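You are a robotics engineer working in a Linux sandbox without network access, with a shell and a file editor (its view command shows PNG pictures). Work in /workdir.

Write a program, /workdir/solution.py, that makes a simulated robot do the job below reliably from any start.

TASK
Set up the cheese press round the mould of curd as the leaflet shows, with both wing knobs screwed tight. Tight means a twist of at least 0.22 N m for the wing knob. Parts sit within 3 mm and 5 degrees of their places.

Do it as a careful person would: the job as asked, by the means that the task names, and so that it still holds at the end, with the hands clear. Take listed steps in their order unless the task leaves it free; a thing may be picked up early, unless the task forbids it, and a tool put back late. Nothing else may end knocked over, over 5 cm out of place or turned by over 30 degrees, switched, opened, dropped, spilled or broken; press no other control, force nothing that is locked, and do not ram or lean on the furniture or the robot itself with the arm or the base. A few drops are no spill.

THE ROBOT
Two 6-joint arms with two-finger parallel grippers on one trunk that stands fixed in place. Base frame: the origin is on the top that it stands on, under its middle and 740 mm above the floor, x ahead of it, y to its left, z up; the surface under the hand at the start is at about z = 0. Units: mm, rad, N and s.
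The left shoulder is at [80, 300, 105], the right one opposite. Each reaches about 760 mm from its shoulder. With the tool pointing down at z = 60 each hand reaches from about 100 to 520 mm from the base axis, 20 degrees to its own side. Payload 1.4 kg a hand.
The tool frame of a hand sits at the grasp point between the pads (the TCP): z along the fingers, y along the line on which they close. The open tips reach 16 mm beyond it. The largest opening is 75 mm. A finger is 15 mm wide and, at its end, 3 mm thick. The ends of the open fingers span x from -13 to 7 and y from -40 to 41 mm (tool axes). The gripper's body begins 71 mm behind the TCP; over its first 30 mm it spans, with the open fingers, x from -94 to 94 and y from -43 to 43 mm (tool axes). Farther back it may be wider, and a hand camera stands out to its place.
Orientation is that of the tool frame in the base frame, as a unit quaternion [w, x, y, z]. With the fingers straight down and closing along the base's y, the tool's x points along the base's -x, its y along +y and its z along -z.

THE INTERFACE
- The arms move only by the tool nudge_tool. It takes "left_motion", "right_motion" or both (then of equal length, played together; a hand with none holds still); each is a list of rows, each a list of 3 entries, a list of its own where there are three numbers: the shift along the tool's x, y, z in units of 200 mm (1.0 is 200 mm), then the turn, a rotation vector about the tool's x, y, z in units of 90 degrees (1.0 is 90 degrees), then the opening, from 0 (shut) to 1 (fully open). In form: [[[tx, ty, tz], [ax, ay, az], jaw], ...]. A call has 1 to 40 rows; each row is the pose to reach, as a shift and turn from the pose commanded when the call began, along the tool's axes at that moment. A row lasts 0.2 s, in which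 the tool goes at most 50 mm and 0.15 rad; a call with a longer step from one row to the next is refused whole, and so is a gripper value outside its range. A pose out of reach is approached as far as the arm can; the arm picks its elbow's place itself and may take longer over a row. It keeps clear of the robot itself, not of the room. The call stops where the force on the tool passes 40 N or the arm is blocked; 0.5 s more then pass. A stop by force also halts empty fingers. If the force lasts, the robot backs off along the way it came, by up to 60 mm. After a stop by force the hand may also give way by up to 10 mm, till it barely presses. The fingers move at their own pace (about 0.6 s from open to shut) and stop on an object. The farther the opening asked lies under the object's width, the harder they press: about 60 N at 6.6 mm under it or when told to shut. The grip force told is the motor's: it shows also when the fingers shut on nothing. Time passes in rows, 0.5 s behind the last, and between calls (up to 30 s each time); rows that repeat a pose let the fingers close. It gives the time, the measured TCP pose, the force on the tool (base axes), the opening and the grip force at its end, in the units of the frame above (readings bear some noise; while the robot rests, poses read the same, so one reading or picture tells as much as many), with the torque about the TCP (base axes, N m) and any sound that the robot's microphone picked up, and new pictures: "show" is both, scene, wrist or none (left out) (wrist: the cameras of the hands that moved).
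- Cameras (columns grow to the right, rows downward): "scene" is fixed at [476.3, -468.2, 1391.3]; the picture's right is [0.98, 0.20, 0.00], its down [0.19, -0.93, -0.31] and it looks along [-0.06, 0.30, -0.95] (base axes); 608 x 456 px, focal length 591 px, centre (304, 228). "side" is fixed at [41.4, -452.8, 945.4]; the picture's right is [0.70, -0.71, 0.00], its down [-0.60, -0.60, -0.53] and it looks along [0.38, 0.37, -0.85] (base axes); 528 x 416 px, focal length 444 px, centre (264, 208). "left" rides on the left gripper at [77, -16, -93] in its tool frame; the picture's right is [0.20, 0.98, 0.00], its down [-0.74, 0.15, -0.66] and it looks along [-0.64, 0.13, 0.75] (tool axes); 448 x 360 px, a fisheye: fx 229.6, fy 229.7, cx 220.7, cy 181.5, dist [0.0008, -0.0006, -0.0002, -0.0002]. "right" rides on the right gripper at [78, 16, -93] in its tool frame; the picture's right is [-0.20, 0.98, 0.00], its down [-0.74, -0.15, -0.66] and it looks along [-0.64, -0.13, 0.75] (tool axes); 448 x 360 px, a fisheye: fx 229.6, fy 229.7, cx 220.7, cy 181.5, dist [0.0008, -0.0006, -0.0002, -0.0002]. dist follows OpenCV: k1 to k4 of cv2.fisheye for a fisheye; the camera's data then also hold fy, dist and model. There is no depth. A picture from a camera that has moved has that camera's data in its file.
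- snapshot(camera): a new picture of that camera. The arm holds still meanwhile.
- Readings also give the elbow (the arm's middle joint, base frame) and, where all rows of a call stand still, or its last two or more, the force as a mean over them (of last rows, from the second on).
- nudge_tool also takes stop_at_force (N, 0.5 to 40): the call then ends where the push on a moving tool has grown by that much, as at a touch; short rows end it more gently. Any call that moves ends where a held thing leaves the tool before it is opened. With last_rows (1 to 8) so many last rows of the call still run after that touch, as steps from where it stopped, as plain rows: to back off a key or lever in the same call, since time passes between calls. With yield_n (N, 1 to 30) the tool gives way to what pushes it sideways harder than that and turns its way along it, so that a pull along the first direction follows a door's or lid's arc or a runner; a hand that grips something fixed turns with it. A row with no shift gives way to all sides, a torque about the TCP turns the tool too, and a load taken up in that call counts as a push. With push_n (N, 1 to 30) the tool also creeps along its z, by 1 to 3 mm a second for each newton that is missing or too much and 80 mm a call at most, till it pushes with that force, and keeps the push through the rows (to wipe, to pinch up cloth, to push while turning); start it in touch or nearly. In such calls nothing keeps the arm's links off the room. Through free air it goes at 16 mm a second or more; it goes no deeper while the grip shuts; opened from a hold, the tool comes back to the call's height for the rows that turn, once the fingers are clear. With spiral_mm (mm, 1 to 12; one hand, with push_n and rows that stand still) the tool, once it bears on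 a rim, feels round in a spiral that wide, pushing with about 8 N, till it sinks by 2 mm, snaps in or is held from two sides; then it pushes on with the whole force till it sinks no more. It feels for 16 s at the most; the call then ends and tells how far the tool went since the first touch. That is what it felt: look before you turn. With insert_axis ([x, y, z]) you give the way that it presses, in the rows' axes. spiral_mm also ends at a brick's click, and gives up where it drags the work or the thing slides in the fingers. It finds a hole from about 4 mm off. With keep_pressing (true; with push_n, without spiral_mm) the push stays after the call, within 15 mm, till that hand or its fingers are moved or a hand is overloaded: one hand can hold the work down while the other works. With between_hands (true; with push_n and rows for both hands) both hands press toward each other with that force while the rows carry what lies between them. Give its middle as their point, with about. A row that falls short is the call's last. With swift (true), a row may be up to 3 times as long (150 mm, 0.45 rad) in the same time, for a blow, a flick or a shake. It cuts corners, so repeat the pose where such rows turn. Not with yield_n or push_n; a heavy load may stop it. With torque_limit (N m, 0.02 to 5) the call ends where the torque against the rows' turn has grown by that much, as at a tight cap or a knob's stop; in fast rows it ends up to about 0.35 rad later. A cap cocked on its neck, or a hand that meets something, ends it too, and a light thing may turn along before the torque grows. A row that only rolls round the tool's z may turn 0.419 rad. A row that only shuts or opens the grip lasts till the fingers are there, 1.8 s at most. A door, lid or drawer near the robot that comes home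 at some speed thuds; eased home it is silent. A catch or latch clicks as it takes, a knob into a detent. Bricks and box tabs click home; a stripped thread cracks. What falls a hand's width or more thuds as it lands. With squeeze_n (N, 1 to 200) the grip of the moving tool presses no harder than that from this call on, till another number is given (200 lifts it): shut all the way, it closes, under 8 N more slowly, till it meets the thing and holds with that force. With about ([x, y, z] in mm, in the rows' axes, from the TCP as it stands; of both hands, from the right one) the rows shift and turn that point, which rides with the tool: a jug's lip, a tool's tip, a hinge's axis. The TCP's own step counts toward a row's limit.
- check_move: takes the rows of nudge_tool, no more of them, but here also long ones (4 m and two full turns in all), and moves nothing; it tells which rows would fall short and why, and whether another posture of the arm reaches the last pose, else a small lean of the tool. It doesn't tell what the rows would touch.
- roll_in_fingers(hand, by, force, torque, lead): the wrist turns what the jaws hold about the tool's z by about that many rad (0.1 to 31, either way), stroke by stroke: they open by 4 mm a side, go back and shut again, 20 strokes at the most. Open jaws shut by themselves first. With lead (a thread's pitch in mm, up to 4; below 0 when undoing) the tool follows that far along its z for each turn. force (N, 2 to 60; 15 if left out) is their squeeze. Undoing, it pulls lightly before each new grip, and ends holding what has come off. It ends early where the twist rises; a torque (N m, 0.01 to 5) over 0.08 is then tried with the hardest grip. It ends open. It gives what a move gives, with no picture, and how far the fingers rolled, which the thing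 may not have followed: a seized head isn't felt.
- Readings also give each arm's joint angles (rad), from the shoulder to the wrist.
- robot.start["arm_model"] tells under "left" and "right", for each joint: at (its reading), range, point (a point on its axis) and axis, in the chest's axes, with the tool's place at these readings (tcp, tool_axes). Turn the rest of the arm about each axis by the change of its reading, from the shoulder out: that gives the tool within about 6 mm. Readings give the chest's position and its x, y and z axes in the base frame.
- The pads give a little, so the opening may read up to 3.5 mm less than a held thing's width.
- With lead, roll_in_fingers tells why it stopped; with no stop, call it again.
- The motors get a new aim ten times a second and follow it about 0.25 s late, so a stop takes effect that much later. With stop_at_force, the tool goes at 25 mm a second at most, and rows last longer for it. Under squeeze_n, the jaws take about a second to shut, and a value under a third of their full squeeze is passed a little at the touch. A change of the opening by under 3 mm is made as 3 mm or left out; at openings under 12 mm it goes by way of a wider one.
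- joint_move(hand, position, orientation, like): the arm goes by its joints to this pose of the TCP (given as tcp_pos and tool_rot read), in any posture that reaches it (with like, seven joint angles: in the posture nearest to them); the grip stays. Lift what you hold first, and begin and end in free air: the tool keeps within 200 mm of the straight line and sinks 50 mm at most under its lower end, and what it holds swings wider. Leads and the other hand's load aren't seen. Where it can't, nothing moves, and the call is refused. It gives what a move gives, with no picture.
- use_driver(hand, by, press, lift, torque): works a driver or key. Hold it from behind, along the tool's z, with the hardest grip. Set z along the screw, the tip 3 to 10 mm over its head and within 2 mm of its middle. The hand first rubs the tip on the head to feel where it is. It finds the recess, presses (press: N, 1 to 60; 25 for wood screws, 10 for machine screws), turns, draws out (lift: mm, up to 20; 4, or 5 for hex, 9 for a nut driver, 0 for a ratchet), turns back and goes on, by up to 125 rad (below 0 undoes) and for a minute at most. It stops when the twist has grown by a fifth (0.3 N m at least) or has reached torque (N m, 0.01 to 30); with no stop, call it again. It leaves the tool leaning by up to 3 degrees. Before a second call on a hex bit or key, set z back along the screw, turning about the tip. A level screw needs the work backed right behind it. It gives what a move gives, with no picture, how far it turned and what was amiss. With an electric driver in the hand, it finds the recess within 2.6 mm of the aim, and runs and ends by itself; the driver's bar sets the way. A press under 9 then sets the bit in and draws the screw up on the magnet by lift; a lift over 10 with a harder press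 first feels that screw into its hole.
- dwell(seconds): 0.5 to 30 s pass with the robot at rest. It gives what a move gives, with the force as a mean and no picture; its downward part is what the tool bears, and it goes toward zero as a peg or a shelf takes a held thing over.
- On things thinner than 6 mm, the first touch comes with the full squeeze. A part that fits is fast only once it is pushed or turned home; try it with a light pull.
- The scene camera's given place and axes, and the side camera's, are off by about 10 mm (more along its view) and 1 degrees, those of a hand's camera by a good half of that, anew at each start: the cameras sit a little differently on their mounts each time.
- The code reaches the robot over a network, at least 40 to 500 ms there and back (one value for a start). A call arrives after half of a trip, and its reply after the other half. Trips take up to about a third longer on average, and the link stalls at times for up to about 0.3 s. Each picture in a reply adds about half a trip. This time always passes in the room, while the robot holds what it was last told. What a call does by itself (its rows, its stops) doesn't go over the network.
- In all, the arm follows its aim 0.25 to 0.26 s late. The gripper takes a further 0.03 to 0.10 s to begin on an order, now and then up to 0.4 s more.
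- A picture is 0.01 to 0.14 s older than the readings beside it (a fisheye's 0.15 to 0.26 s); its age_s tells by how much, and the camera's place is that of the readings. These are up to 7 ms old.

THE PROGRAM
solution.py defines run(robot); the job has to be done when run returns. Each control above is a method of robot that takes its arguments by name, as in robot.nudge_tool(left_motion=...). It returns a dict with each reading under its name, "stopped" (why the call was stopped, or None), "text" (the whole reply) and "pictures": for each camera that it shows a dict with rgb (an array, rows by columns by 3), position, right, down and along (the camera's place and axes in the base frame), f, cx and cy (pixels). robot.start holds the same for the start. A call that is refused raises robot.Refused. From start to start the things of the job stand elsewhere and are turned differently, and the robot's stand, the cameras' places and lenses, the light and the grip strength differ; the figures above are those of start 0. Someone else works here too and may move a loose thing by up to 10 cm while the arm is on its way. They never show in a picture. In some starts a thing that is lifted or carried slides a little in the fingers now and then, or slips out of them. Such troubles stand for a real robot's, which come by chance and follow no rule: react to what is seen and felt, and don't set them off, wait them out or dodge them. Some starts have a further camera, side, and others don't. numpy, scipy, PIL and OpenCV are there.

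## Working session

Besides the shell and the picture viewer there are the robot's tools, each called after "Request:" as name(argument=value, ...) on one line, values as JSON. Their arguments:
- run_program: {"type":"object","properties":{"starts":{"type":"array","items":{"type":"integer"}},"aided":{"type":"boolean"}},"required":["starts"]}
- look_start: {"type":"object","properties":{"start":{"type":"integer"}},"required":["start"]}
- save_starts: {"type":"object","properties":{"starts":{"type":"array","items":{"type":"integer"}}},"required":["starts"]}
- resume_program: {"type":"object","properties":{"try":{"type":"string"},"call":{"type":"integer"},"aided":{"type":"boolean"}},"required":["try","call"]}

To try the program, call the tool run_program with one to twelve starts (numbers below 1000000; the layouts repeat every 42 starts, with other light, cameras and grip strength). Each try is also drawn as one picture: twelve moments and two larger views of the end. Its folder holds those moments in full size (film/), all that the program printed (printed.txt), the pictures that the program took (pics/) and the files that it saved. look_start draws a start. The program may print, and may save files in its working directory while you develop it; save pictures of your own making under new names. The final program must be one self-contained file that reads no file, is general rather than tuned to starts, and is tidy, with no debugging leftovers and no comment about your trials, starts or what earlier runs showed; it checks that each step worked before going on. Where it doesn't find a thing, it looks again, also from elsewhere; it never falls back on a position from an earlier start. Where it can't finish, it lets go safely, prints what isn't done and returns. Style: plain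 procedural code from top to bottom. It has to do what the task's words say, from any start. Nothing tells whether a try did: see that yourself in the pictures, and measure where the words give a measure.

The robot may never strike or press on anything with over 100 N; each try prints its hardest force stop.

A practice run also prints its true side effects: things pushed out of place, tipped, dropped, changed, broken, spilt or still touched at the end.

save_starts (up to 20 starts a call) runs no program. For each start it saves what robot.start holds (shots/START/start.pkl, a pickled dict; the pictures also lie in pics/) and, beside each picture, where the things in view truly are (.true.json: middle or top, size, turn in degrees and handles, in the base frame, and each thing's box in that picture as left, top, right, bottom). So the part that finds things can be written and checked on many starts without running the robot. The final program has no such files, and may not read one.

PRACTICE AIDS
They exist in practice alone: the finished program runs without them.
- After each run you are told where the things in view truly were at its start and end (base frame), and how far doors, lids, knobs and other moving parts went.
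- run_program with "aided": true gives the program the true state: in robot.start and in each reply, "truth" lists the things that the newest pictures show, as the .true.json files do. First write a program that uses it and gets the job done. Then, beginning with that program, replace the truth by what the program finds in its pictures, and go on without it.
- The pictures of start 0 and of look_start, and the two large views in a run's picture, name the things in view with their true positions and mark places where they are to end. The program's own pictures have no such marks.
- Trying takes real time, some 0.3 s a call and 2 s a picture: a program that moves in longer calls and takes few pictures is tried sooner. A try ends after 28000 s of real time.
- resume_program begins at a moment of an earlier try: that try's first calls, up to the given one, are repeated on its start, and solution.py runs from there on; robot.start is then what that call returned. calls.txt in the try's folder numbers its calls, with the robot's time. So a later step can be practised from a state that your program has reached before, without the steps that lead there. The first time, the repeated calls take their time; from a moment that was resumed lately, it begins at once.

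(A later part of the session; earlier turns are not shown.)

```bash
cd /workdir; cat src/e_hand.py src/f_motion.py
```

```text
# ---------------------------------------------------------------- the hands in the filter
# An arm's errors are six joint offsets, a shift of its foot, and a small twist of the tool that changes with posture.

CAMERA_MOUNT = {"left": pose(rot([-0.5991, -0.4877, 1.304]), (77.5, -16.0, -93.5)),
                "right": pose(rot([-0.5151, -0.6324, 1.6898]), (77.5, 16.0, -93.5))}
POSTURE_SIGMAS = np.r_[[2.0] * 3, [0.4 * DEG] * 3]
ARM_SIGMAS = np.r_[[1.6 * DEG] * 6, 6, 6, 5, POSTURE_SIGMAS]
arms = {}


def add_hand(hand, q, gap):
    arms[hand] = Record(q=q, command=q, errors=np.zeros(15), gain=None, bias=np.zeros(6), jaw=1.0, held=None, weight=0.0, mishaps=[])
    frames[hand] = Record(kind="palm", parent=None, T=None, block=new_block(ARM_SIGMAS), arm=arms[hand])
    locate_hand(hand)
    put(hand + " camera", world(hand) @ CAMERA_MOUNT[hand], (5, 5, 0.5 * DEG, 0.5 * DEG), hand)
    for name in fingers(hand):
        frames[name] = Record(kind="finger_" + name[-1], parent=hand, T=None, block=np.zeros(0, int), arm=None)
    set_gap(hand, gap)


def fingers(hand):
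    return [hand + " finger a", hand + " finger b"]


def set_gap(hand, gap):
    arms[hand].gap = gap
    for name, side in zip(fingers(hand), (1, -1)):
        frames[name].T = shift(0, side * (gap / 2 if gap > 0.4 else -1.15), 0)


def posture_twist(hand):
    return pose(rot(arms[hand].errors[12:]), arms[hand].errors[9:12])


def true_pose(hand, q):
    """Where the tool really is at these joint readings."""
    errors = arms[hand].errors
    return shift(*errors[6:9]) @ fk(hand, q + errors[:6]) @ posture_twist(hand)


def joints_for(hand, T):
    """The joint readings at which the tool really is at T."""
    errors = arms[hand].errors
    return ik(hand, shift(*-errors[6:9]) @ T @ inv(posture_twist(hand))) - errors[:6]


def locate_hand(hand):
    arm = arms[hand]
    frames[hand].T = true_pose(hand, arm.q)
    arm.gain = np.hstack([arm_jacobian(hand, arm.q + arm.errors[:6]), np.eye(6)[:, :3] @ frames[hand].T[:3, :3].T, np.eye(6)])


def lose_posture(hand, times=1.5):
    """Allows for the tool being less well placed than was thought."""
    block = frames[hand].block[9:]
    belief.cov[block, block] += (times * POSTURE_SIGMAS) ** 2


def hand_moved(hand, q):
    """Takes a new joint reading; what was known of the posture's twist fades with the way gone."""
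    arm, block = arms[hand], frames[hand].block[9:]
    way = norm(q - arm.q)
    keep = np.exp(-way / 1.2 - 0.02 * min(way / (2 * DEG), 1))
    belief.cov[block, :] *= keep
    belief.cov[:, block] *= keep
    belief.cov[block, block] += (1 - keep ** 2) * POSTURE_SIGMAS ** 2
    arm.q, arm.errors = q, arm.errors * np.r_[np.ones(9), np.full(6, keep)]
    locate_hand(hand)


# ---------------------------------------------------------------- the arms as balls, and how far they are from things

def finger_balls():
    balls = []
    for z in (14.6, 11, 7, 2, -4, -11, -19, -28, -38, -50):
        front, back, inner, outer = (np.interp(-z, -FINGER[:, 0], FINGER[:, k]) for k in range(1, 5))
        r = (outer - inner) / 2
        balls += [(x, inner + r, z, r) for x in np.linspace(front - r, back + r, int((front - back - 2 * r) / max(3.5, 1.2 * r)) + 2)]
    return np.array(balls)


FINGER_BALLS = finger_balls()
BODY_BALLS = np.array([(x, y, -73, 15) for x in np.linspace(-85, -7, 6) for y in np.linspace(-34, 34, 5)]
                      + [(-44, 0, z, 34) for z in (-108, -135)] + [(-78, y, -95, 22) for y in (-10, 10)])
CAMERA_BALLS = np.array([(84, -18, -104, 22)] + [(-10 + 80 * t, -16 * t, -120 + 12 * t, 10) for t in np.linspace(0, 1, 8)])
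LINK_BALLS = np.array([  # the link, the share of the way along it, the offset to its outer side, the radius
    (0, 0.1, 0, 45), (0, 0.4, 0, 42), (0, 0.7, 0, 42), (1, 0, 0, 50), (1, 0.08, 48, 46), (1, 0.26, 43, 43), (1, 0.43, 33, 42), (1, 0.6, 23, 42),
    (1, 0.78, 13, 44), (2, 0, 0, 48), (2, 0.4, 40, 42), (2, 1, 64, 40), (2, 0.5, 0, 44), (2, 1, 0, 42)])
FIXTURES = model(tube(56, 0, 90), tube(44, 80, 220, x=-25), box((770, 1200), (-2000, 2000), (0, 2000)),
                 *[piece for y in (-300, 300) for piece in (box((20, 100), (y - 118, y + 118), (0, 48)), tube(74, 0, 135, x=60, y=y))]).solids


def hand_balls(hand, gap):
    """Rows of centre and radius in the tool frame."""
    opened = FINGER_BALLS + [0, gap / 2, 0, 0]
    return np.vstack([opened, opened * [1, -1, 1, 1], BODY_BALLS, CAMERA_BALLS * [1, SIDE[hand], 1, 1]])


def wary_balls(hand, gap):
    """The hand's balls, swollen the more the farther they are from the fingertips."""
    balls = hand_balls(hand, gap)
    balls[:, 3] += np.clip(-0.05 * balls[:, 2], 0, 4)
    return balls


def link_balls(hand, q):
    """Centres and radii of the balls that cover an arm's links."""
    errors, k = arms[hand].errors, LINK_BALLS[:, 0].astype(int)
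    joints = np.stack(arm_points(hand, q + errors[:6])[:4], -2)
    along = np.diff(joints, axis=-2)
    outer = unit(np.cross(along, np.cross(along[..., :1, :], along[..., 1:2, :])))
    return (joints[..., k, :] + LINK_BALLS[:, 1:2] * along[..., k, :] + LINK_BALLS[:, 2:3] * outer[..., k, :] + errors[6:9]), LINK_BALLS[:, 3]


def thing_balls(kind, T):
    edges = MODELS[kind].edges
    edges = edges[::max(3, len(edges) // 120)]
    return np.column_stack([apply(T, edges[:, :3]), np.abs(edges[:, 6]) * (np.abs(edges[:, 6]) < 5)])


def carried_balls(hand, gap=None):
    held = arms[hand].held
    balls = hand_balls(hand, arms[hand].gap if gap is None else gap)
    return balls if held is None else np.vstack([balls, thing_balls(frames[held].kind, frames[held].T)])


def hidden_by_links(eye, ray, length, hands):
    covered = np.zeros(len(ray), bool)
    for hand in set(hands) & set(arms):
        centres, radii = link_balls(hand, arms[hand].q)
        centres, radii = np.vstack([centres, apply(world(hand), CAMERA_BALLS[:, :3] * [1, SIDE[hand], 1])]) - eye, np.r_[radii, CAMERA_BALLS[:, 3] - 2]
        if norm(centres[len(LINK_BALLS)]) < 40:
            centres, radii = centres[:-14], radii[:-14]
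        along = np.clip(ray @ centres.T, 0, length[:, None])
        covered |= (norm(centres - ray[:, None] * along[..., None]) < radii).any(1)
    return covered


def things():
    """The names of the things that are known and are not in a hand."""
    return [name for name, frame in frames.items() if frame.kind and not set(chain(name)) & set(SIDE)]


def least_distances(points, radii, obstacles, limit):
    """For each row of balls the least distance, up to a limit, from obstacles given as solids and their pose."""
    least = np.full(len(points), float(limit))
    rows, radii = np.repeat(np.arange(len(points)), len(radii)), np.tile(radii, len(points))
    points = points.reshape(-1, 3).astype(np.float32)
    x, y, z = points.T.copy()
    z -= radii
    for solids, where in obstacles:
        corners = apply(where, np.vstack([solid.corners for solid in solids]))
        low, high = corners.min(0) - limit, corners.max(0) + limit
        near = np.flatnonzero(z < high[2])
        near = near[(x[near] + radii[near] > low[0]) & (x[near] - radii[near] < high[0])]
        near = near[(y[near] + radii[near] > low[1]) & (y[near] - radii[near] < high[1])]
        if len(near):
            local = apply(inv(where), points[near])
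            np.minimum.at(least, rows[near], np.min([solid_distance(solid, local) for solid in solids], 0) - radii[near])
    return least


def carry(T, balls):
    return balls[:, :3] @ np.swapaxes(T[..., :3, :3], -1, -2) + T[..., None, :3, 3]


def clearance(hand, qs, balls, ignore=(), extra=(), other_arm=True, limit=40.0):
    """For rows of joint readings: the least distance of the arm, and of these balls in its tool frame, from everything.
    The robot keeps clear of its own body by its readings, so that is judged both by them and by the true pose."""
    T = true_pose(hand, qs)
    links, link_radii = link_balls(hand, qs)
    points, radii = np.concatenate([carry(T, balls), links[:, 3:]], 1), np.r_[balls[:, 3], link_radii[3:]]
    fixtures = [([solid], np.eye(4)) for solid in FIXTURES]
    loose = [(frames[name].kind, world(name)) for name in things() if name not in ignore] + list(extra)
    least = least_distances(points, radii, fixtures + [(MODELS[kind].solids, where) for kind, where in loose], limit)
    least = np.minimum(least, (points[..., 2] - radii).min(1))
    near = T[:, 0, 3] < 290
    least[near] = np.minimum(least[near], least_distances(carry(fk(hand, qs[near]), balls), balls[:, 3] - 3, fixtures, limit))
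    mine, my_radii = coarse_balls(hand, T, links, link_radii)
    least = np.minimum(least, (norm(mine[:, len(link_radii) - 1:, None] - links[:, None, :3]) - my_radii[len(link_radii) - 1:, None] - 45).min((1, 2)) + 15)
    if other_arm:
        other = OTHER[hand]
        theirs, their_radii = coarse_balls(other, world(other), *link_balls(other, arms[other].q))
        least = np.minimum(least, (norm(mine[:, :, None] - theirs) - my_radii[:, None] - their_radii).min((1, 2)) - 10)
    return least


def coarse_balls(hand, T, links, link_radii):
    balls = np.array([(-44, 0, -120, 45), (-44, 0, -65, 78), (-8, 0, -12, 48), (84, -18 * SIDE[hand], -104, 25), (35, -8 * SIDE[hand], -112, 25)], float)
    if arms[hand].held:
        shape, where = MODELS[frames[arms[hand].held].kind], frames[arms[hand].held].T
        balls = np.vstack([balls, [(*apply(where, shape.middle + [x, 0, 0]), min(shape.radius, 60)) for x in np.array([-0.7, 0, 0.7]) * shape.radius * (shape.radius > 100)]])
    return np.concatenate([links, carry(T, balls)], -2), np.r_[link_radii, balls[:, 3]]


# ---------------------------------------------------------------- moving the arms
# The joints are soft and have friction, so each command leads its aim by the friction in the way that the joint is to
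# go, by the give under the load and the wanted push, and by a learnt remainder.

STIFFNESS = np.array([80.0, 80, 80, 10, 10, 10]) * 1000
FRICTION = np.array([0.41, 0.34, 0.41, 0.92, 0.67, 0.78]) * DEG
link = Record(robot=None, reply=None, view=None, cameras=[], base_goal=None, leaflet_fit=0.0)


class Setback(Exception):
    """A step did not work and may be tried again."""


def read_joints(reply, hand):
    w, x, y, z = reply[hand + "_tool_rot"]
    return ik(hand, pose(Rotation.from_quat([x, y, z, w]).as_matrix(), reply[hand + "_tcp_pos"]))


def take_readings(reply):
    link.reply = reply
    for hand in SIDE:
        hand_moved(hand, read_joints(reply, hand))
        set_gap(hand, reply[hand + "_finger_gap"])


def give(hand, q, force, point, torque=(0, 0, 0)):
    """How far the joints' commands must lead for this force and torque (room's axes, N and N mm) at a point of the tool."""
    R = true_pose(hand, q)[:3, :3]
    force = R.T @ force
    return arm_jacobian(hand, q + arms[hand].errors[:6]).T @ np.r_[force, np.cross(point, force) + R.T @ torque] / STIFFNESS


def friction_lead(hand, q, lean):
    """The lead that overcomes the joints' friction, which grows with the arm's own weight on them, and their sag."""
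    _, elbow, knuckle, _, T = arm_points(hand, q + 1e-4 * np.eye(7, 6))
    lift = 2.1 * elbow[:, 2] + 4.0 * knuckle[:, 2] + 93 * T[:, 2, 2]
    drag = (lift[:6] - lift[6]) / 1e-4 / STIFFNESS
    return lean * (FRICTION + np.abs(drag)) + 0.24 * drag


def load_give(hand, q):
    arm = arms[hand]
    if arm.held is None:
        return 0.0
    return give(hand, q, arm.weight * UP, apply(frames[arm.held].T, MODELS[frames[arm.held].kind].middle))


def send(hand, commands, jaws, **options):
    """Plays joint commands as rows; ends with a setback if the robot stops them."""
    arm, rows, last = arms[hand], [], arms[hand].command
    for command, jaw in zip(commands, np.broadcast_to(jaws, len(commands))):
        command = np.clip(command, JOINT_LOW + [0, 0, FOREARM_BEND + 0.1, 0, 0, 0] + 0.01, JOINT_HIGH - 0.01)
        step = inv(fk(hand, last)) @ fk(hand, command)
        n = int(max(norm(step[:3, 3]) / 45, norm(rotvec(step[:3, :3])) / 0.135)) + 1
        rows += [(last + (command - last) * (k + 1) / n, float(jaw)) for k in range(n)]
        last = command
    for first in range(0, len(rows), 40):
        part, back = rows[first:first + 40], inv(fk(hand, arm.command))
        steps = [back @ fk(hand, command) for command, _ in part]
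        motion = [[(step[:3, 3] / 200).tolist(), (rotvec(step[:3, :3]) / (np.pi / 2)).tolist(), jaw] for step, (_, jaw) in zip(steps, part)]
        was = arm.q, arm.command  #D
        try:
            take_readings(link.robot.nudge_tool(**{hand + "_motion": motion}, **options))
        except link.robot.Refused as why:
            raise Setback(f"the robot refuses a move: {why}") from why
        dev_move(hand, was, part)  #D
        arm.command, arm.jaw = part[-1]
        if link.reply["stopped"]:
            arm.command = arm.q
            raise Setback(link.reply["stopped"])
        if "short" in link.reply["text"]:
            note("SHORT", link.reply["text"][:600])  #D
            arm.command = arm.q
            raise Setback(f"the {hand} arm fell short")


def drive(hand, qs, leads=0.0, jaws=None, learn=True, **options):
    """Takes the joints through these readings, one a row; `leads` are further leads of the commands, for a push."""
    arm, commands, lean = arms[hand], [], np.zeros(6)
    if np.isnan(qs).any():
        raise Setback(f"the {hand} arm can't reach that far")
    for before, q in zip([arm.q, *qs], qs):
        lean = np.clip(lean + (q - before) / (0.2 * DEG), -1, 1)
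        commands.append(q + arm.bias + friction_lead(hand, q, lean) + load_give(hand, q))
    send(hand, np.array(commands) + leads, arm.jaw if jaws is None else jaws, **options)
    if learn and np.abs(qs[-1] - arm.q).max() < 3 * DEG:
        arm.bias = np.clip(arm.bias + 0.45 * (qs[-1] - arm.q) * (np.abs(lean) > 0.9), -1.5 * DEG, 1.5 * DEG)


def eased(length, step):
    """Fractions of a way, one a row, that start and end gently."""
    places, at = [], 0.0
    while at < length - 0.05 * step or not places:
        at += min(step, 0.45 * step + 0.8 * at, 0.2 * step + 0.45 * (length - at))
        places.append(min(at / max(length, 1e-6), 1))
    return np.array(places[:-1] + [1.0])


def way_length(A, B):
    return max(norm(A[:3, 3] - B[:3, 3]), 280 * norm(rotvec(A[:3, :3].T @ B[:3, :3])))


def straight(hand, A, B, step):
    qs = joints_for(hand, np.array([blend(A, B, t) for t in eased(way_length(A, B), step)]))
    if joint_room(qs).min() < -0.02:
        raise Setback(f"the {hand} arm can't reach that far")
    return qs


def glide(hand, T, step=12.0, **options):
    """Moves the tool in a straight line, `step` mm a row."""
    drive(hand, straight(hand, world(hand), T, step), **options)


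def settle(hand, T, within, points=np.zeros((1, 3)), tries=3):
    """Corrects the tool till these points of it are as near to their places as asked, and returns how near they are."""
    for attempt in range(tries + 1):
        off = norm((apply(world(hand), points) - apply(T, points)) * [1, 1, 0.4]).max()
        if off < within or attempt == tries:
            return off
        q = straight(hand, T, T, 1)[-1]
        drive(hand, [(arms[hand].q + q) / 2, q])


def stand_off(hand, T, ways):
    """The first pose that the arm can reach of those so far back from T and so far up."""
    poses = np.array([shift(0, 0, up) @ T @ shift(0, 0, -back) for back, up in ways])
    return poses[np.minimum(joint_room(joints_for(hand, poses)), 0.04).argmax()]


def set_jaws(hand, opening, **options):
    send(hand, [arms[hand].command] * 2, opening / 75, **options)


# ---------------------------------------------------------------- paths through free air
# Paths run in stances: the tool's bearing, distance and height from the arm's foot, and how far it has turned, apart from
# the bearing, since the path began.

STANCE_SCALE = np.array([400, 1, 1, 200, 200, 170])
RANDOM = np.random.default_rng(1)


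def bearing_of(hand, T):
    return heading(T[:3, 3] - arm_foot(hand))


def stance_of(hand, T):
    p, now = T[:3, 3] - arm_foot(hand), world(hand)
    turn = rz(-heading(p)) @ T[:3, :3] @ now[:3, :3].T @ rz(bearing_of(hand, now))
    return np.array([heading(p), np.hypot(p[0], p[1]), p[2], *rotvec(turn)])


def stance_poses(hand, stances):
    (bearing, distance, height), now = stances.T[:3], world(hand)
    turn = Rotation.from_rotvec(bearing[:, None] * UP) * Rotation.from_rotvec(stances[:, 3:])
    T = np.tile(np.eye(4), (len(bearing), 1, 1))
    T[:, :3, :3] = turn.as_matrix() @ rz(-bearing_of(hand, now)) @ now[:3, :3]
    T[:, :3, 3] = arm_foot(hand) + np.column_stack([distance * np.cos(bearing), distance * np.sin(bearing), height])
    return T


def plan_path(hand, goal, balls, margin):
    """Grows two trees of stances, from here and from the goal, till they meet. Returns a path that keeps a margin from
    everything, as rows of stance and clearance, or None."""
    ends = np.array([stance_of(hand, world(hand)), stance_of(hand, goal)]) * STANCE_SCALE
    end_room = clearance(hand, joints_for(hand, stance_poses(hand, ends / STANCE_SCALE)), balls)
    floor = min(ends[:, 2].min() - 5, 130)
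    sway = np.array([120, 110, 130, *((10, 25) if arms[hand].held in ("mould", "dish") else (40, 90)), 110])

    def free(points):
        qs = joints_for(hand, stance_poses(hand, points / STANCE_SCALE))
        away = norm(points[:, None] - ends)
        good = (joint_room(qs) > np.minimum(0.05, 0.001 * away.min(1) - 0.03)) & (points[:, 2] > floor)
        if good.any():
            good[good] = clearance(hand, qs[good], balls, limit=margin + 1) > np.minimum(margin, (end_room - 2 + 0.12 * away[good]).min(1))
        return good

    def between(a, b):
        return a + (b - a) * np.linspace(0, 1, int(norm(b - a) / 12) + 2)[:, None]

    def shortened(path):
        for _ in range(40):
            i, j = np.sort(RANDOM.choice(len(path), 2, replace=False))
            leg = between(path[i], path[j])
            if norm(path[j] - path[i]) < 0.97 * norm(np.diff(path[i:j + 1], axis=0)).sum() and free(leg).all():
                path = np.vstack([path[:i], leg, path[j + 1:]])
        qs = joints_for(hand, stance_poses(hand, path / STANCE_SCALE))
        return np.column_stack([path / STANCE_SCALE, clearance(hand, qs, balls)])

    trees, tried = [[ends[:1]], [ends[1:]]], set()
    for _ in range(40):
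        tips = [np.array([branch[-1] for branch in tree]) for tree in trees]
        gaps = norm(tips[0][:, None] - tips[1])
        pairs = [divmod(k, len(tips[1])) for k in np.argsort(gaps.ravel())[:len(tried) + 4].tolist()]
        for i, j in [pair for pair in pairs if pair not in tried][:4]:
            tried.add((i, j))
            bridge = between(tips[0][i], tips[1][j])
            if free(bridge).all():
                return shortened(np.vstack([trees[0][i][:-1], bridge, trees[1][j][-2::-1]]))
        for tree, nodes, others in zip(trees, tips, tips[::-1]):
            aims = np.vstack([nodes[RANDOM.integers(len(nodes), size=16)], others[RANDOM.integers(len(others), size=8)]])
            aims += RANDOM.normal(size=aims.shape) * sway + [0, 0, 40, 0, 0, 0]
            aims[:, 3:5] = np.clip(aims[:, 3:5], ends[:, 3:5].min(0) - 2 * sway[3:5], ends[:, 3:5].max(0) + 2 * sway[3:5])
            roots = norm(aims[:, None] - nodes).argmin(1)
            shoots = nodes[roots, None] + unit(aims - nodes[roots])[:, None] * (12 * np.arange(1, 9)[:, None])
            lengths = free(shoots.reshape(-1, 6)).reshape(len(aims), -1).cumprod(1).sum(1)
            tree += [np.vstack([tree[root], shoot[:n]]) for root, shoot, n in zip(roots, shoots, lengths) if n]
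    return None


def travel(hand, goal, opening=None):
    """Takes the tool to a pose round whatever is in the way, the slower the nearer it passes."""
    arm = arms[hand]
    balls = carried_balls(hand) if opening is None else np.vstack([carried_balls(hand), hand_balls(hand, opening)[:2 * len(FINGER_BALLS)]])
    for margin in (24, 14, 9, 5):
        path = plan_path(hand, goal, balls, margin)
        if path is not None:
            break
    else:
        raise Setback(f"the {hand} arm finds no free way")
    poses = stance_poses(hand, path[:, :6])
    qs = joints_for(hand, poses)
    steps = np.maximum([way_length(A, B) for A, B in zip(poses, poses[1:])], 260 * np.abs(np.diff(qs, axis=0)).max(1))
    speed = np.clip(1.1 * minimum_filter1d(path[1:, 6], 5), 12, 28 if arm.held else 38)
    rows = np.r_[0, np.cumsum(steps / speed + 1e-6)]
    at = eased(rows[-1], 1.0) * rows[-1]
    qs = np.column_stack([np.interp(np.r_[at, at[-1]], rows, q) for q in qs.T])
    arm.bias = arm.bias * np.exp(-norm(qs[-1] - arm.q))
    drive(hand, qs, jaws=None if opening is None else opening / 75, learn=False)
```

```bash
cd /workdir; cat src/y_run.py; cat src/x_dev.py src/z_dev.py
```

```text
# ---------------------------------------------------------------- the job

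PARTS = ["dish", "mould", "follower", "block", "wooden_bar", "spring 1", "spring 2", "metal_bar", "washer 1", "washer 2", "knob 1", "knob 2", "pin"]


def seat_of(name):
    kind, x = kind_of(name), ROD_X if name.endswith("1") else -ROD_X
    if kind == "dish":
        return make_seat(kind, "base", RING_TOP, "base", PLATE_TOP)
    if kind == "mould":
        return make_seat(kind, "dish", 10, "dish", DISH_FLOOR)
    if kind == "follower":
        return make_seat(kind, "mould", HEIGHT["mould"], "mould", CURD_TOP, drops=(0, 4, 8))
    if kind == "block":
        return make_seat(kind, "follower", HEIGHT["follower"], "follower", FOLLOWER_BOSS)
    if kind == "wooden_bar":
        return make_seat(kind, "base", ROD_TOP, "block", HEIGHT["block"], drops=(0, 4, 12, 25, 40))
    if kind == "spring":
        return make_seat(kind, "base", ROD_TOP, "wooden_bar", HEIGHT["wooden_bar"], x, drops=(0, 10, 25, 40))
    if kind == "metal_bar":
        return make_seat(kind, "base", ROD_TOP, "spring 1", HEIGHT["spring"], drops=(0, 6, 12))
    if kind == "washer":
        return make_seat(kind, "base", ROD_TOP, "metal_bar", HEIGHT["metal_bar"], x, drops=(4, 8, 12))
    if kind == "knob":
        return make_seat(kind, "base", ROD_TOP, "base", ROD_TOP - 2.3, x)
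    return make_seat(kind, "metal_bar", HEIGHT["metal_bar"], "wooden_bar", HEIGHT["wooden_bar"], drops=(0, 10, 20))


def release(hand):
    """Empties a hand: a part is left in its seat if it is in, and else set aside."""
    arm, name = arms[hand], arms[hand].held
    if arm.jaw > 0.1:
        return
    set_jaws(hand, 0)
    if name and not holds(hand):
        arm.held = None
        forget(name)
    elif name and not on_guide(name, seat_of(name)):
        return put_aside(hand)
    let_go(hand, min(arm.gap + 18, 75), "base")


def recover(name):
    """After a setback: empties the hands, and looks afresh where the press and the part are."""
    for hand, arm in arms.items():
        arm.mishaps.append(world(hand))
        lose_posture(hand)
    if "base" in things():
        find_press()
    for hand in SIDE:
        release(hand)
    if name in PARTS and on_guide(name, seat_of(name)):
        loosen(name, 1, 1, 0, 0 if spins(name) else 30 * DEG * (kind_of(name) == "knob"))
        see_from_side(name, seat_of(name))
    elif name in PARTS:
        frames[name].witnesses.clear()
        if name in things():
            shaken(name, 5)
        find([name])


def survey(_):
    find(["base", "leaflet", "board", *PARTS])
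    dev_survey()  #D
    if "base" not in things():
        raise Setback("the base of the press isn't found")
    link.base_goal = handier_base()


def set_base(_):
    """Draws the base within reach if need be, and takes the farther rod to be the first."""
    if link.base_goal is not None:
        draw_base_near(link.base_goal)
    if norm(rod_feet(world("base"))).argmax() == 0:
        rest_at("base", world("base") @ pose(rz(np.pi)), 2)


def fit(name):
    """Puts a part in its place; a knob is screwed down to its washer."""
    if name not in things():
        raise Setback(f"the {name} isn't found")
    seat, seen = seat_of(name), True
    if kind_of(name) == "knob":
        if not on_guide(name, seat):
            start_thread(fetch(name, seat), name, seat)
            dev_step("turn " + name)  #D
        return screw_down(name, False)
    if not on_guide(name, seat):
        hand = fetch(name, seat)
        seen = set_home(hand, name, seat, *lower_into(hand, name, seat, feel_in))
    make_sure(name, seat, seen)


def tighten(name):
    if not on_guide(name, seat_of(name)):
        fit(name)
    screw_down(name, True)


STEPS = ([(survey, "parts"), (set_base, "base")] + [(fit, name) for name in PARTS[:-1]]
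         + [(tighten, name) for name in ("knob 2", "knob 1", "knob 2")] + [(fit, "pin")])


def persist(step, name):
    """Does a step, putting things to rights after each setback, and tells whether it has worked."""
    for arm in arms.values():
        arm.mishaps.clear()
    for attempt in range(8):
        try:
            if attempt:
                recover(name)
            step(name)
            return True
        except Setback as why:
            print(f"{step.__name__} {name}: {why}")
            note("SETBACK", why)  #D
    return False


def stand_clear():
    for action, hand in itertools.product((release, park), SIDE):
        try:
            action(hand)
        except Setback as why:
            print(why)


def run(robot):
    link.robot, link.reply = robot, robot.start
    link.cameras = [camera for camera in robot.start["pictures"] if camera not in SIDE]
    for hand in SIDE:
        add_hand(hand, read_joints(robot.start, hand), robot.start[hand + "_finger_gap"])
    for name in ["base", "leaflet", "board", *PARTS]:
        forget(name)
    todo = list(STEPS)
    dev_start(robot, todo)  #D
    while todo and persist(*todo[0]):
        dev_truth(todo[0][1])  #D
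        todo.pop(0)
        dev_step(todo and f"{todo[0][0].__name__} {todo[0][1]}", todo)  #D
    stand_clear()
    print("Not done: " + ", ".join(f"{step.__name__} {name}" for step, name in todo) if todo else "The press is set up.")


def knob_truth():
    return " ".join(f"{KIND[t['name']][0]}{t['centre'][0]:.0f},{t['centre'][1]:.0f},{t['foot_top_z'][0]:.0f}/{t['yaw']:.0f}" for t in DEV.truth if KIND[t["name"]] in ("base",) or (KIND[t["name"]] == "knob" and t["centre"][2] > 100))


# ---------------------------------------------------------------- development only
import glob, os, pickle, sys, time
sys.path.insert(0, "/workdir")
np.set_printoptions(precision=2, suppress=True, linewidth=170, floatmode="maxprec")
KIND = {'cheese press base': 'base', 'whey dish': 'dish', 'curd mould': 'mould', 'follower disc': 'follower', 'pusher block': 'block', 'wooden pressing bar': 'wooden_bar', 'metal cross bar': 'metal_bar', 'press spring': 'spring', 'nylon washer': 'washer', 'wing knob': 'knob', 'gauge pin': 'pin', 'peg board': 'board', 'bar rest': 'rest', 'leaflet': 'leaflet'}
DEV = Record(older=[], calls=0, views=0, truth=[], start=None, offline=False)


class Counting:
    def __init__(self, robot): self.robot = robot
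    def __getattr__(self, key):
        f = getattr(self.robot, key)
        if not callable(f) or key == "Refused": return f
        def call(**kw):
            r = f(**kw); DEV.calls += 1
            if key == "snapshot" and r.get("truth"): DEV.older = (DEV.truth + DEV.older)[:60]; DEV.truth = r["truth"]
            return r
        return call


def note(*a):
    if DEV.offline: return
    with open("log.txt", "a") as f: print(f"[{DEV.calls} {link.reply.get('clock', 0):.0f}s]", *a, file=f)


def truth_pose(t):
    k = KIND[t['name']]; c = np.array(t['centre']); yaw = t['yaw'] * DEG
    if t['tilt'] > 60:
        return shift(c[0], c[1], 0) @ pose(rz(yaw)) @ RESTING[k][-1]
    T = pose(rz(yaw), [c[0], c[1], t['foot_top_z'][0]])
    if k == 'wooden_bar' and t['tilt'] > 2:
        to = rz(-yaw) @ (np.array([260, 130 if c[1] > -50 else -130, 0]) - c)
        if t['tilt'] > 15: return pose(rz(yaw) @ rx(np.sign((rz(-yaw) @ [1, 0, 0])[1]) * t['tilt'] * DEG), c) @ shift(0, 0, -9.1)
        return pose(rz(yaw) @ ry(-np.sign(to[0]) * t['tilt'] * DEG), c) @ shift(0, 0, -9.1)
    return T @ shift(0, 8, 0) if k == 'dish' else T


def draw(view, names, s=2, rgb=None, crop=None, gamma=0.8, colours={}):
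    im = (np.clip((view.rgb if rgb is None else rgb) / 255., 0, 1) ** gamma * 255).astype(np.uint8)[..., ::-1]
    im = cv2.resize(im, None, fx=s, fy=s, interpolation=cv2.INTER_CUBIC)
    for n in names:
        e = outline(view, n, 3.5)
        if len(e.points) < 1: continue
        for p in linearise(e)[0]: cv2.circle(im, tuple(((p + 0.5) * s * 16 - 8).astype(int)), 10 if s < 3 else 16, colours.get(n, (0, 255, 0)), -1, cv2.LINE_AA, 4)
    if crop is not None:
        c, r = crop; x0, y0 = int((c[0] - r) * s), int((c[1] - r) * s); w = int(2 * r * s)
        im = cv2.copyMakeBorder(im, w, w, w, w, 0)[y0 + w:y0 + 2 * w, x0 + w:x0 + 2 * w]
    return im[::-1, ::-1].copy() if view.fisheye else im


def dev_state():
    return dict(frames=frames, arms=arms, cov=belief.cov, calls=DEV.calls, views=DEV.views, extra={k: v for k, v in vars(link).items() if k not in ("robot", "reply", "view")})


def load_state(s):
    frames.clear(); frames.update(s["frames"]); arms.clear(); arms.update(s["arms"]); belief.cov = s["cov"]
    for a in arms.values(): a.mishaps = getattr(a, "mishaps", [])
    DEV.calls, DEV.views = s["calls"], s["views"]; vars(link).update(s.get("extra", {}))


def trace_view(view, found, wanted):
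    if DEV.offline: return
    DEV.views += 1; os.makedirs("dbg", exist_ok=True); tag = f"dbg/{DEV.views:03d}_{view.camera.split()[0]}"
    s = dev_state(); s["cov"] = s["cov"].astype(np.float32)
    pickle.dump(dict(state=s, picture={**view.picture, "rgb": cv2.imencode(".png", view.picture["rgb"])[1]}, camera=view.camera, found=found, truth=DEV.truth), open(tag + ".pkl", "wb"))
    low = {n: round(a, 2) for n, a in found.items() if a < 0.3 or n in wanted[:2]}
    if found and "knob" not in str(wanted) or min(low.values(), default=1) < 0.4: note("look", DEV.views, view.camera.split()[0], len(found), low)


def dev_truth(name):
    if name not in things(): return
    for t in DEV.truth:
        if KIND[t["name"]] in (frames[name].kind, "base") and (t["centre"][2] > 35 or name == "base"):
            note("  truth", KIND[t["name"]], t["centre"], t["foot_top_z"], t["yaw"], t["tilt"])
    note("  mine", world(name)[:3, 3], round(heading(world(name)[:3, 0]) / DEG, 1), "base", world("base")[:3, 3], round(heading(world("base")[:3, 0]) / DEG, 1))


def dev_step(name, todo=None):
    os.makedirs("ck", exist_ok=True)
    if todo is not None: DEV.left = len(todo)
    pickle.dump(dict(state=dev_state(), left=DEV.left, q={h: arms[h].q for h in arms}, clock=link.reply["clock"]), open(f"ck/{DEV.calls}.pkl", "wb"))
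    note("=====", name, "checkpoint", DEV.calls, "cpu", round(time.process_time()))


def dev_start(robot, todo):
    link.robot = Counting(robot)
    if robot.start["clock"] > 0.5:
        best = None
        for f in glob.glob(open("/workdir/resume.txt").read().strip() + "/ck/*.pkl"):
            c = pickle.load(open(f, "rb")); d = sum(np.abs(c["q"][h] - read_joints(robot.start, h)).sum() for h in SIDE) + 1e-4 * abs(c["clock"] - robot.start["clock"])
            if best is None or d < best[0]: best = d, c, f
        load_state(best[1]["state"]); print("resumed", best[2], best[0]); take_readings(robot.start)
        del todo[:len(todo) - best[1]["left"]]
    DEV.left = len(todo); DEV.first = robot.start.get("truth") or []


def dev_survey():
    out = {}
    for n in things():
        ts = [norm(np.array(t["centre"]) - middle_of(n)) for t in DEV.first + DEV.truth + DEV.older if KIND[t["name"]] == kind_of(n)]
        if ts: out[n] = round(min(ts))
    note("survey", out)


def dev_move(hand, was, part):
    arm = arms[hand]
    if np.abs(part[-1][0] - arm.q).max() > 7 * DEG: note("LAG", (part[-1][0] - arm.q) / DEG, link.reply["text"][:300].replace("\n", " "))
    with open("moves.pkl", "ab") as f:
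        pickle.dump(dict(hand=hand, call=DEV.calls, q0=was[0], c0=was[1], rows=np.array([c for c, _ in part]), q=arm.q, held=arm.held, load=load_give(hand, arm.q), stopped=link.reply["stopped"], force=link.reply[hand + "_contact_force"], torque=link.reply[hand + "_torque"]), f)


def dev_rel(name):
    ts = {KIND[t["name"]]: t for t in sorted(DEV.truth, key=lambda t: -norm(np.array(t["centre"]) - world(name)[:3, 3]))}
    k = frames[name].kind
    if k in ts and "base" in ts:
        mine = apply(world(name), MODELS[k].middle) - world("base")[:3, 3]; true = np.array(ts[k]["centre"]) - [*ts["base"]["centre"][:2], 0]
        note("   belief - truth", (mine - true).round(0))
```

```bash
cd /workdir; cat src/j_steps.py
```

```text
# ---------------------------------------------------------------- taking a part

def level_off(name, eye):
    """Takes a part that is seen to lie nearly flat on the top or on its stand to lie exactly so."""
    T, kind = world(name), kind_of(name)
    if angle_between(T[:3, 2], UP) < 2.5 * DEG:
        T[:3, :3] = turn_onto(T[:3, 2], UP) @ T[:3, :3]
    elif kind.endswith("bar"):
        return
    misses = np.array(LEVELS.get(kind, (0,))) - apply(T, MODELS[kind].corners)[:, 2].min()
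    miss, ray = misses[np.abs(misses).argmin()], middle_of(name) - eye
    if abs(miss) < 3.5:
        rest_at(name, shift(*ray * miss / min(ray[2], -0.5 * norm(ray))) @ T, 1.5)
        may_lean(name)


def grip_part(name, plan):
    """Brings the open fingers round a part, guided by the hand's camera, and shuts them on it."""
    hand, grip, arm = plan.hand, plan.grasp, arms[plan.hand]
    if not np.isfinite(plan.cost):
        raise Setback(f"there is no way to take the {name}")
    park(OTHER[hand])
    kind, parent = kind_of(name), frames[name].parent
    rest_at(name, world(name) @ plan.symmetry, 3, parent, 2.5 if kind in LEVELS else 0.3, (2 if parent else 0.2) * DEG)
    may_lean(name)
    expected = world(name)

    def tool(back):
        return unrolled(kind, world(name)) @ grip.T @ shift(0, 0, -back)

    standoffs = np.array([shift(0, 0, up) @ tool(back) for back, up in ((85, 25), (80, 0), (60, 0))])
    qs = joints_for(hand, standoffs)
    good = joint_room(qs) > 0.05
    good[good] = clearance(hand, qs[good], hand_balls(hand, 75)) > 15
    travel(hand, standoffs[np.r_[good[:-1], True].argmax()], max(opening_for(grip.width), 50))
    sight(hand, name)
    if way_length(expected, world(name)) > 40:
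        raise Setback(f"the {name} has moved")
    level_off(name, world(hand + " camera")[:3, 3])
    glide(hand, tool(28), 20, jaws=opening_for(grip.width) / 75)
    sight(hand, name)
    glide(hand, tool(12), 8)
    settle(hand, tool(12), 1.5, tries=2)
    glide(hand, tool(0), 6)
    settle(hand, tool(0), 1.0, tries=2)
    set_jaws(hand, 0)
    if arm.gap > grip.width + 3:
        set_jaws(hand, opening_for(grip.width))
        glide(hand, shift(0, 0, 2.5) @ world(hand), 2)
        set_jaws(hand, 0)
    note("closed", name, round(arm.gap, 1), (inv(grip.T) @ inv(world(name)) @ world(hand))[:3, 3])  #D
    if abs(arm.gap - grip.width + 1) > 4:
        let_go(hand, opening_for(grip.width))
        shaken(name, 6)
        raise Setback(f"the fingers didn't close on the {name}")
    grasped = inv(world(name)) @ world(hand)
    across, play = grip.T[:3, 1], 4 * DEG * (kind == "knob" or 0.1 < abs(grip.T[2, 1]) < 0.9)
    if not play:
        grasped[:3, :3] = turn_onto(grasped[:3, 1], across) @ grasped[:3, :3]
    grasped[:3, 3] -= across * (across @ (grasped[:3, 3] - grip.T[:3, 3]))
    put(name, world(hand) @ inv(grasped), (0.8, 0.8, play, play), hand, kind)
    slid(name, 1.5)
    arm.held, arm.weight, arm.held_gap, arm.width = name, WEIGHT[kind], arm.gap, grip.width


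def holds(hand):
    arm = arms[hand]
    return arm.gap > max(0.95 * arm.held_gap - 2.5, 0.5)


def check_hold(hand):
    if not holds(hand):
        raise Setback(f"the {arms[hand].held} has slipped out")


def lift(hand, height):
    glide(hand, shift(0, 0, height) @ world(hand), 8)
    check_hold(hand)


def let_go(hand, opening, parent=None):
    """Opens the fingers and draws them back."""
    arm, name = arms[hand], arms[hand].held
    if name:
        rest_at(name, world(name), 1.5, parent, 1.5, 1 * DEG)
        arm.held = None
        drive(hand, [arm.q], learn=False)
    set_jaws(hand, opening)
    glide(hand, stand_off(hand, world(hand), [(45, 0), (32, 0), (28, 10), (15, 20), (0, 22), (12, 0)]), 14)


# ---------------------------------------------------------------- putting a part in its seat

def seat_pose(seat, way, height=None):
    """The part's pose over its seat, upright and turned the given way, with its foot at that height."""
    guide = world(seat.guide)
    place = apply(guide, np.array([seat.x, 0, seat.guide_z]))
    return pose(rz(heading(guide[:3, 0])), (*place[:2], seat.height() if height is None else height)) @ way


def make_seat(kind, guide, guide_z, support, support_z, x=0.0, drops=(0,)):
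    """A seat: the part goes in at the height `guide_z` of its guide and comes to rest at `support_z` on its support."""
    ways, costs = turns(2 if kind in ("dish", "wooden_bar", "metal_bar") else 24), 0.0
    if kind == "dish":
        outward = -(world(guide) @ ways)[:, 0, 1]
        costs = np.where(outward > 0.5, np.inf, 0)
    leans = dict(washer=(0, 6, 12, 17), spring=(0, 3)).get(kind, (0,))
    return Record(guide=guide, guide_z=guide_z, x=x, drops=drops,
                  ways=np.array([way @ pose(ry(-lean * DEG)) for lean in leans for way in ways]),
                  way_costs=np.concatenate([costs + np.full(len(ways), 0.12 * lean) for lean in leans]),
                  entry=lambda: world(guide)[2, 3] + guide_z, height=lambda: world(support)[2, 3] + support_z)


def second_eye(hand, mouths, poses):
    """Brings the other hand's camera to see the mouths of a seat from the side. Returns the cameras to go by."""
    targets = [mouth + [x, y, 6] for mouth in mouths for x, y in ((-16, 0), (16, 0), (0, -16), (0, 16))]
    across = mouths.mean(0) - world(hand + " camera")[:3, 3]
    return [OTHER[hand], hand] if go_and_see(OTHER[hand], targets, 200, 0.5, across, poses) else [hand]


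def lower_into(hand, name, seat, enter):
    """Brings the held part over its seat, lines it up by sight, and lowers it into the mouth. Returns the tool's pose for
    each height of the part, the height over the seat at which the part is to be let go, and the cameras that watch it."""
    arm, kind = arms[hand], frames[name].kind
    slid(name, 1.0)
    look(hand, name)
    cost, way, drop = (v[0] for v in place_costs(hand, name, seat, inv(frames[name].T)[None], [arm.width], True))
    note("place", name, "cost", round(cost, 2), "drop", drop)  #D
    if not np.isfinite(cost):
        raise Setback(f"the {name} can't be put in as it is held")

    def tool(height):
        return seat_pose(seat, seat.ways[way], height) @ inv(frames[name].T)

    def holes():
        return apply(frames[name].T, np.array([[-ROD_X, 0, 0], [ROD_X, 0, 0]]) if kind.endswith("bar") else np.zeros((1, 3)))

    travel(hand, tool(seat.entry() + 20))
    check_hold(hand)
    slid(name, 2.0)
    look(hand, name)
    cameras = [hand]
    for attempt in range(4):
        if attempt == (0 if kind in ("knob", "pin") else 1):
            cameras = second_eye(hand, apply(tool(seat.entry()), holes()), [tool(seat.entry()), tool(seat.height() + drop)])
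        glide(hand, tool(seat.entry() + 10), 8)
        for _ in range(4):
            seen = [look(camera, name, seat.guide).get(seat.guide, SEEN) for camera in cameras]
            if max(seen) < 0.6 * SEEN:
                raise Setback("the press isn't where it was")
            off = settle(hand, tool(seat.entry() + 6), 2.5, holes(), tries=0)
            settle(hand, tool(seat.entry() + 6), 0.6, holes())
            note("lined up", round(off, 1), (apply(world(hand), holes()) - apply(tool(seat.entry()), holes())).round(1).tolist()); dev_rel(name)  #D
            if off < 2.5:
                break
        check_hold(hand)
        if enter(hand, name, tool, holes(), seat):
            return tool, drop, cameras
        glide(hand, tool(seat.entry() + 12), 6)
        slid(name, 2.0)
        shaken("base", 1.5)
        lose_posture(hand)
    raise Setback(f"the {name} doesn't go in")


def circling(radius):
    """A path, in complex numbers, that spirals out from zero, goes round and comes back."""
    steps = np.arange(20)
    return radius * np.minimum(1, np.minimum(steps + 1, 19 - steps) / 4) * np.exp(1j * steps * np.pi / 4)


def feel_in(hand, name, tool, holes, seat, radii=(2.0, 3.5, 5.0, 6.5)):
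    """Lowers the part on to the mouth of its seat and, if it stays there, rubs it round till it sinks in."""
    arm, entry = arms[hand], seat.entry()
    depth = np.clip(entry - seat.height(), 6, 8)

    def sunk():
        note("sunk", (apply(world(hand), holes) - apply(tool(entry), holes)).round(1).tolist(), link.reply[hand + "_contact_force"])  #D
        return (apply(tool(entry), holes) - apply(world(hand), holes))[:, 2]

    glide(hand, tool(entry + 2), 3)
    settle(hand, tool(entry + 2), 0.6, holes, tries=2)
    glide(hand, tool(entry - depth), 2.5, learn=False)
    depths = first = sunk()
    for radius in (*radii, None):
        if depths.min() > 0.55 * depth or (depths - first).min() > 4.5:
            return True
        sway, press = circling(radius or 0), give(hand, arm.q, -1.5 * UP, holes[depths.argmin()])
        if np.ptp(depths) > 4.5:
            pivot = apply(world(hand), holes[depths.argmax()])
            level = shift(*(pivot - apply(tool(entry - 3), holes[depths.argmax()]))[:2], 0) @ tool(entry - 3)
            path = [about(pivot, 0.6 * off.imag / ROD_X) @ level for off in sway]
        else:
            path = [shift(off.real, off.imag, 0) @ tool(entry - 3) for off in sway]
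        if radius:
            drive(hand, joints_for(hand, np.array(path)), press, learn=False)
            depths = sunk()
    return False


def slide_down(hand, name, tool, goal):
    """Lowers a part along its guide, giving way sideways. Where it sticks, it is eased up and rocked on down."""
    def level(height, rock=0.0):
        ideal, now = tool(height) @ frames[name].T, world(name)
        turn = rz(rotvec(now[:3, :3] @ ideal[:3, :3].T)[2])
        return pose(turn @ ideal[:3, :3] @ ry(rock), (*now[:2, 3], height)) @ inv(frames[name].T)

    stuck = 0
    while world(name)[2, 3] > goal + 4 and stuck < 5:
        height = world(name)[2, 3]
        aim = max(goal, height - 14)
        glide(hand, level(aim), 5, learn=False)
        note("down", round(world(name)[2, 3] - aim, 1), "lean", round(angle_between(world(name)[:3, 2], (tool(0) @ frames[name].T)[:3, 2]) / DEG, 1), link.reply[hand + "_contact_force"])  #D
        if world(name)[2, 3] > max(aim + 0.55 * (height - aim), goal + 4):
            stuck += 1
            slid(name, 1.5)
            look(hand, name)
            height = world(name)[2, 3] + 3
            glide(hand, level(height), 3, learn=False)
            rocking = [level(max(goal, height - 1.3 * k), 2 * DEG * np.sin(k * np.pi / 2)) for k in range(1, 13)]
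            drive(hand, joints_for(hand, np.array(rocking)), learn=False)
    return level


def true_up(hand, name, seat, tool, height, cameras):
    """Where its seat leaves a part some play, brings it by sight to the press's middle, upright and rightly turned."""
    marks = np.array(dict(dish=[(-60, 0, 0), (60, 0, 0)], pin=[(0, 0, 0), (0, 0, 76)]).get(name, [(0, 0, 0)]), float)
    for _ in range(4 if len(marks) > 1 else 1):
        slid(name, 0.7)
        for camera in cameras:
            look(camera, name, seat.guide)
            if name == "dish":
                aim_spout(link.view, 12)
        inward = (apply(world("base"), height * UP) - seat_pose(seat, np.eye(4))[:3, 3])[:2] * (name != "pin")
        goal = shift(*inward * min(1, 1.5 / (norm(inward) + 1e-6)), 0) @ tool(height)
        note("true up", (apply(world(name), marks) - apply(goal @ frames[name].T, marks)).round(1).tolist())  #D
        if settle(hand, goal, 0.8, apply(frames[name].T, marks), tries=0) < 0.8:
            break
        settle(hand, goal, 0.5, apply(frames[name].T, marks))


def see_seated(cameras, name, seat):
    """Looks how a part has come to rest, be it in its seat or caught on the way down."""
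    middle, bar = world(name)[:3, 3], name.endswith("bar")
    guesses = [shift(*middle + up * UP) @ pose(rot(world(name)[:3, 1] * lean * DEG)) @ shift(*-middle)
               for up in np.arange(0, seat.entry() - middle[2] + 5, 4) for lean in ((0, -3, 3, -6, 6) if bar else (0,))]
    seen = [look(cameras[-1], name, guesses=np.array(guesses or [np.eye(4)]))[name]]
    seen += [look(camera, name).get(name, 0) for camera in cameras[:-1]]
    note("placed", name, "seen", np.array(seen), (inv(world("base")) @ world(name))[:3, 3], "high", round(world(name)[2, 3] - seat.height(), 1), "lean", round(angle_between(world(name)[:3, 2], UP) / DEG, 1))  #D
    return max(seen) >= SEEN


def set_home(hand, name, seat, tool, drop, cameras):
    """Slides the held part from the mouth of its seat on down, lets it go, and tells whether it is then seen there."""
    arm = arms[hand]
    level = slide_down(hand, name, tool, seat.height() + drop + 2)
    if seat.guide_z < ROD_TOP:
        true_up(hand, name, seat, tool, seat.height() + drop + 2, cameras)
    arm.weight *= 0.5
    glide(hand, level(seat.height() + drop - 2 * (drop == 0)), 2, learn=False)
    note("seated", (world(hand) - tool(seat.height()))[:3, 3], link.reply[hand + "_contact_force"])  #D
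    yaw = heading((world(name) @ inv(seat_pose(seat, np.eye(4))))[:3, 0])
    let_go(hand, opening_for(arm.width) - 6, "base")
    rest_at(name, seat_pose(seat, pose(rz(yaw))), 1.5, "base", 1.5, (3 if name == "pin" else 1) * DEG)
    shaken("base", 1.0)
    return see_seated(cameras, name, seat)


def on_guide(name, seat):
    """Whether a part is in the mouth of its seat, or lower down in it."""
    if frames[name].kind is None:
        return False
    off = world(name)[:3, 3] - seat_pose(seat, np.eye(4))[:3, 3]
    return norm(off[:2]) < 7 and -12 < off[2] < max(seat.entry() - seat.height() - 2, 3.5) and world(name)[2, 2] > 0.96


def misfit(name, seat):
    """How far a part is from its place, as a share of what is good enough to leave."""
    T, ideal = world(name), seat_pose(seat, np.eye(4))
    sideways = norm((apply(T, HEIGHT[kind_of(name)] / 2 * UP) - ideal[:3, 3])[:2]) * (seat.guide_z < ROD_TOP)
    turn = abs(wrap(heading(T[:3, 0]) - heading(ideal[:3, 0]), np.pi)) * (name == "dish")
    note("misfit", round(sideways, 1), round(T[2, 3] - ideal[2, 3], 1), round(angle_between(T[:3, 2], UP) / DEG, 1), round(turn / DEG, 1))  #D
    return max(sideways / 2.3, (T[2, 3] - ideal[2, 3]) / 2.8, angle_between(T[:3, 2], UP) / (3.2 * DEG), turn / (2.6 * DEG))


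def see_from_side(name, seat):
    """Looks at a part in the press once more, square to the last line of sight."""
    hand = go_to_see([middle_of(name) + HEIGHT[kind_of(name)] / 2 * UP], 170, 0.6, middle_of(name) - world(link.view.camera)[:3, 3])
    shaken(name, 0.5)
    if hand and not see_seated([hand], name, seat):
        forget(name)
        raise Setback(f"the {name} isn't seen in its seat")


def adjust(name, seat):
    """Grips a part that sits badly, eases it up and sets it home again."""
    plan = plan_grasp(name)
    hand = plan.hand
    grip_part(name, plan)
    lift(hand, 3)
    turn = heading(world(name)[:3, 0]) - heading(world(seat.guide)[:3, 0])
    way = pose(rz(turn if kind_of(name) in ROUND else turn - wrap(turn, np.pi)))

    def tool(height):
        return seat_pose(seat, way, height) @ inv(frames[name].T)

    drop = min(seat.drops, key=lambda drop: strain(hand, tool(seat.height() + drop)[None, None], np.array([plan.grasp.width]), -6, [name], bold=True)[0] + 0.05 * drop)
    cameras = second_eye(hand, seat_pose(seat, way, seat.entry())[None, :3, 3], [world(hand)]) if name == "pin" else [hand]
    return set_home(hand, name, seat, tool, drop, cameras)


def make_sure(name, seat, seen):
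    """Checks that a part sits well, looking again where in doubt, and corrects it if it doesn't."""
    for attempt in range(4):
        if name == "dish":
            see_spout()
        elif not seen or misfit(name, seat) > 1 or (name == "pin" and misfit(name, seat) > 0.6):
            see_from_side(name, seat)
        if misfit(name, seat) < 1 + 0.1 * attempt:
            return rest_at(name, pose(rz(heading(world(name)[:3, 0])), (*world(name)[:2, 3], seat.height())), 0.6, "base")
        if attempt == 3 or not on_guide(name, seat):
            break
        seen = adjust(name, seat)
    raise Setback(f"the {name} doesn't sit well")


# ---------------------------------------------------------------- fetching a part, and setting it aside

def set_down(hand, name, where, drop=0):
    def tool(up):
        return shift(0, 0, drop + up) @ where @ inv(frames[name].T)

    look(hand, name)
    travel(hand, tool(30))
    check_hold(hand)
    look(hand, name)
    glide(hand, tool(6), 8)
    settle(hand, tool(5), 1.5, tries=1)
    glide(hand, tool(-1), 3, learn=False)
    let_go(hand, opening_for(arms[hand].width))
    rest_at(name, where, 4)


def put_aside(hand):
    """Sets the held part down at the handiest free spot."""
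    name = arms[hand].held
    for drop, batch in itertools.product((0, 4, 8, 14, 22), stopovers(name)):
        places = np.concatenate([where @ SYMMETRY[kind_of(name)] for where in batch])
        at = shift(0, 0, drop) @ places @ inv(frames[name].T)
        costs = strain(hand, np.stack([at, at @ shift(0, 0, -22), shift(0, 0, 30) @ at], 1), np.full(len(at), arms[hand].width), 0, [name], bold=True)
        if costs.min() < 12:
            return set_down(hand, name, places[costs.argmin()], drop)
    raise Setback(f"there is no room to set the {name} down")


def shove(name, plan):
    """Pushes a part out into the open with the shut fingers, and finds it again."""
    hand, expected = plan.hand, middle_of(name)
    park(OTHER[hand])
    set_jaws(hand, 0)
    travel(hand, shift(0, 0, 40) @ plan.tool)
    sight(hand, name)
    start = shift(*(middle_of(name) - expected)[:2], 0) @ plan.tool
    for up in (18, 0):
        glide(hand, shift(0, 0, up) @ start, 6)
        settle(hand, shift(0, 0, up) @ start, 1.5, tries=2)
    glide(hand, shift(*60 * plan.way) @ start, 6, learn=False)
    glide(hand, shift(*55 * plan.way + 40 * UP) @ start, 8)
    rest_at(name, shift(*48 * plan.way) @ world(name), 10)
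    travel(hand, PARKED[hand])
    set_jaws(hand, 75)
    frames[name].witnesses.clear()
    find([name])
    if name not in things():
        raise Setback(f"the {name} isn't found")


def fetch(name, seat):
    """Takes a part with a grasp that suits its seat, if need be after setting it down elsewhere; returns the hand."""
    if name == "dish":
        see_spout()
    for _ in range(6):
        plan = plan_transfer(name, seat)
        push = plan_shove(name) if plan.pick_cost > 6 else None
        if push and push.cost < 1.5 * plan.pick_cost:
            note("shove", name, push.hand, round(push.cost, 1), round(plan.pick_cost, 1), push.way, push.tool[:3, 2:].T)  #D
            shove(name, push)
            continue
        note("plan", name, plan.hand, "cost", round(plan.cost, 2), "tilt", round(np.degrees(np.arccos(-plan.grasp.T[2, 2]))), plan.grasp.T[:3, 3], None if plan.spot is None else plan.spot[:3, 2:].T)  #D
        grip_part(name, plan)
        lift(plan.hand, LIFT.get(kind_of(name), 30))
        if plan.spot is None:
            return plan.hand
        set_down(plan.hand, name, plan.spot)
    raise Setback(f"no grasp of the {name} suits its seat")
```

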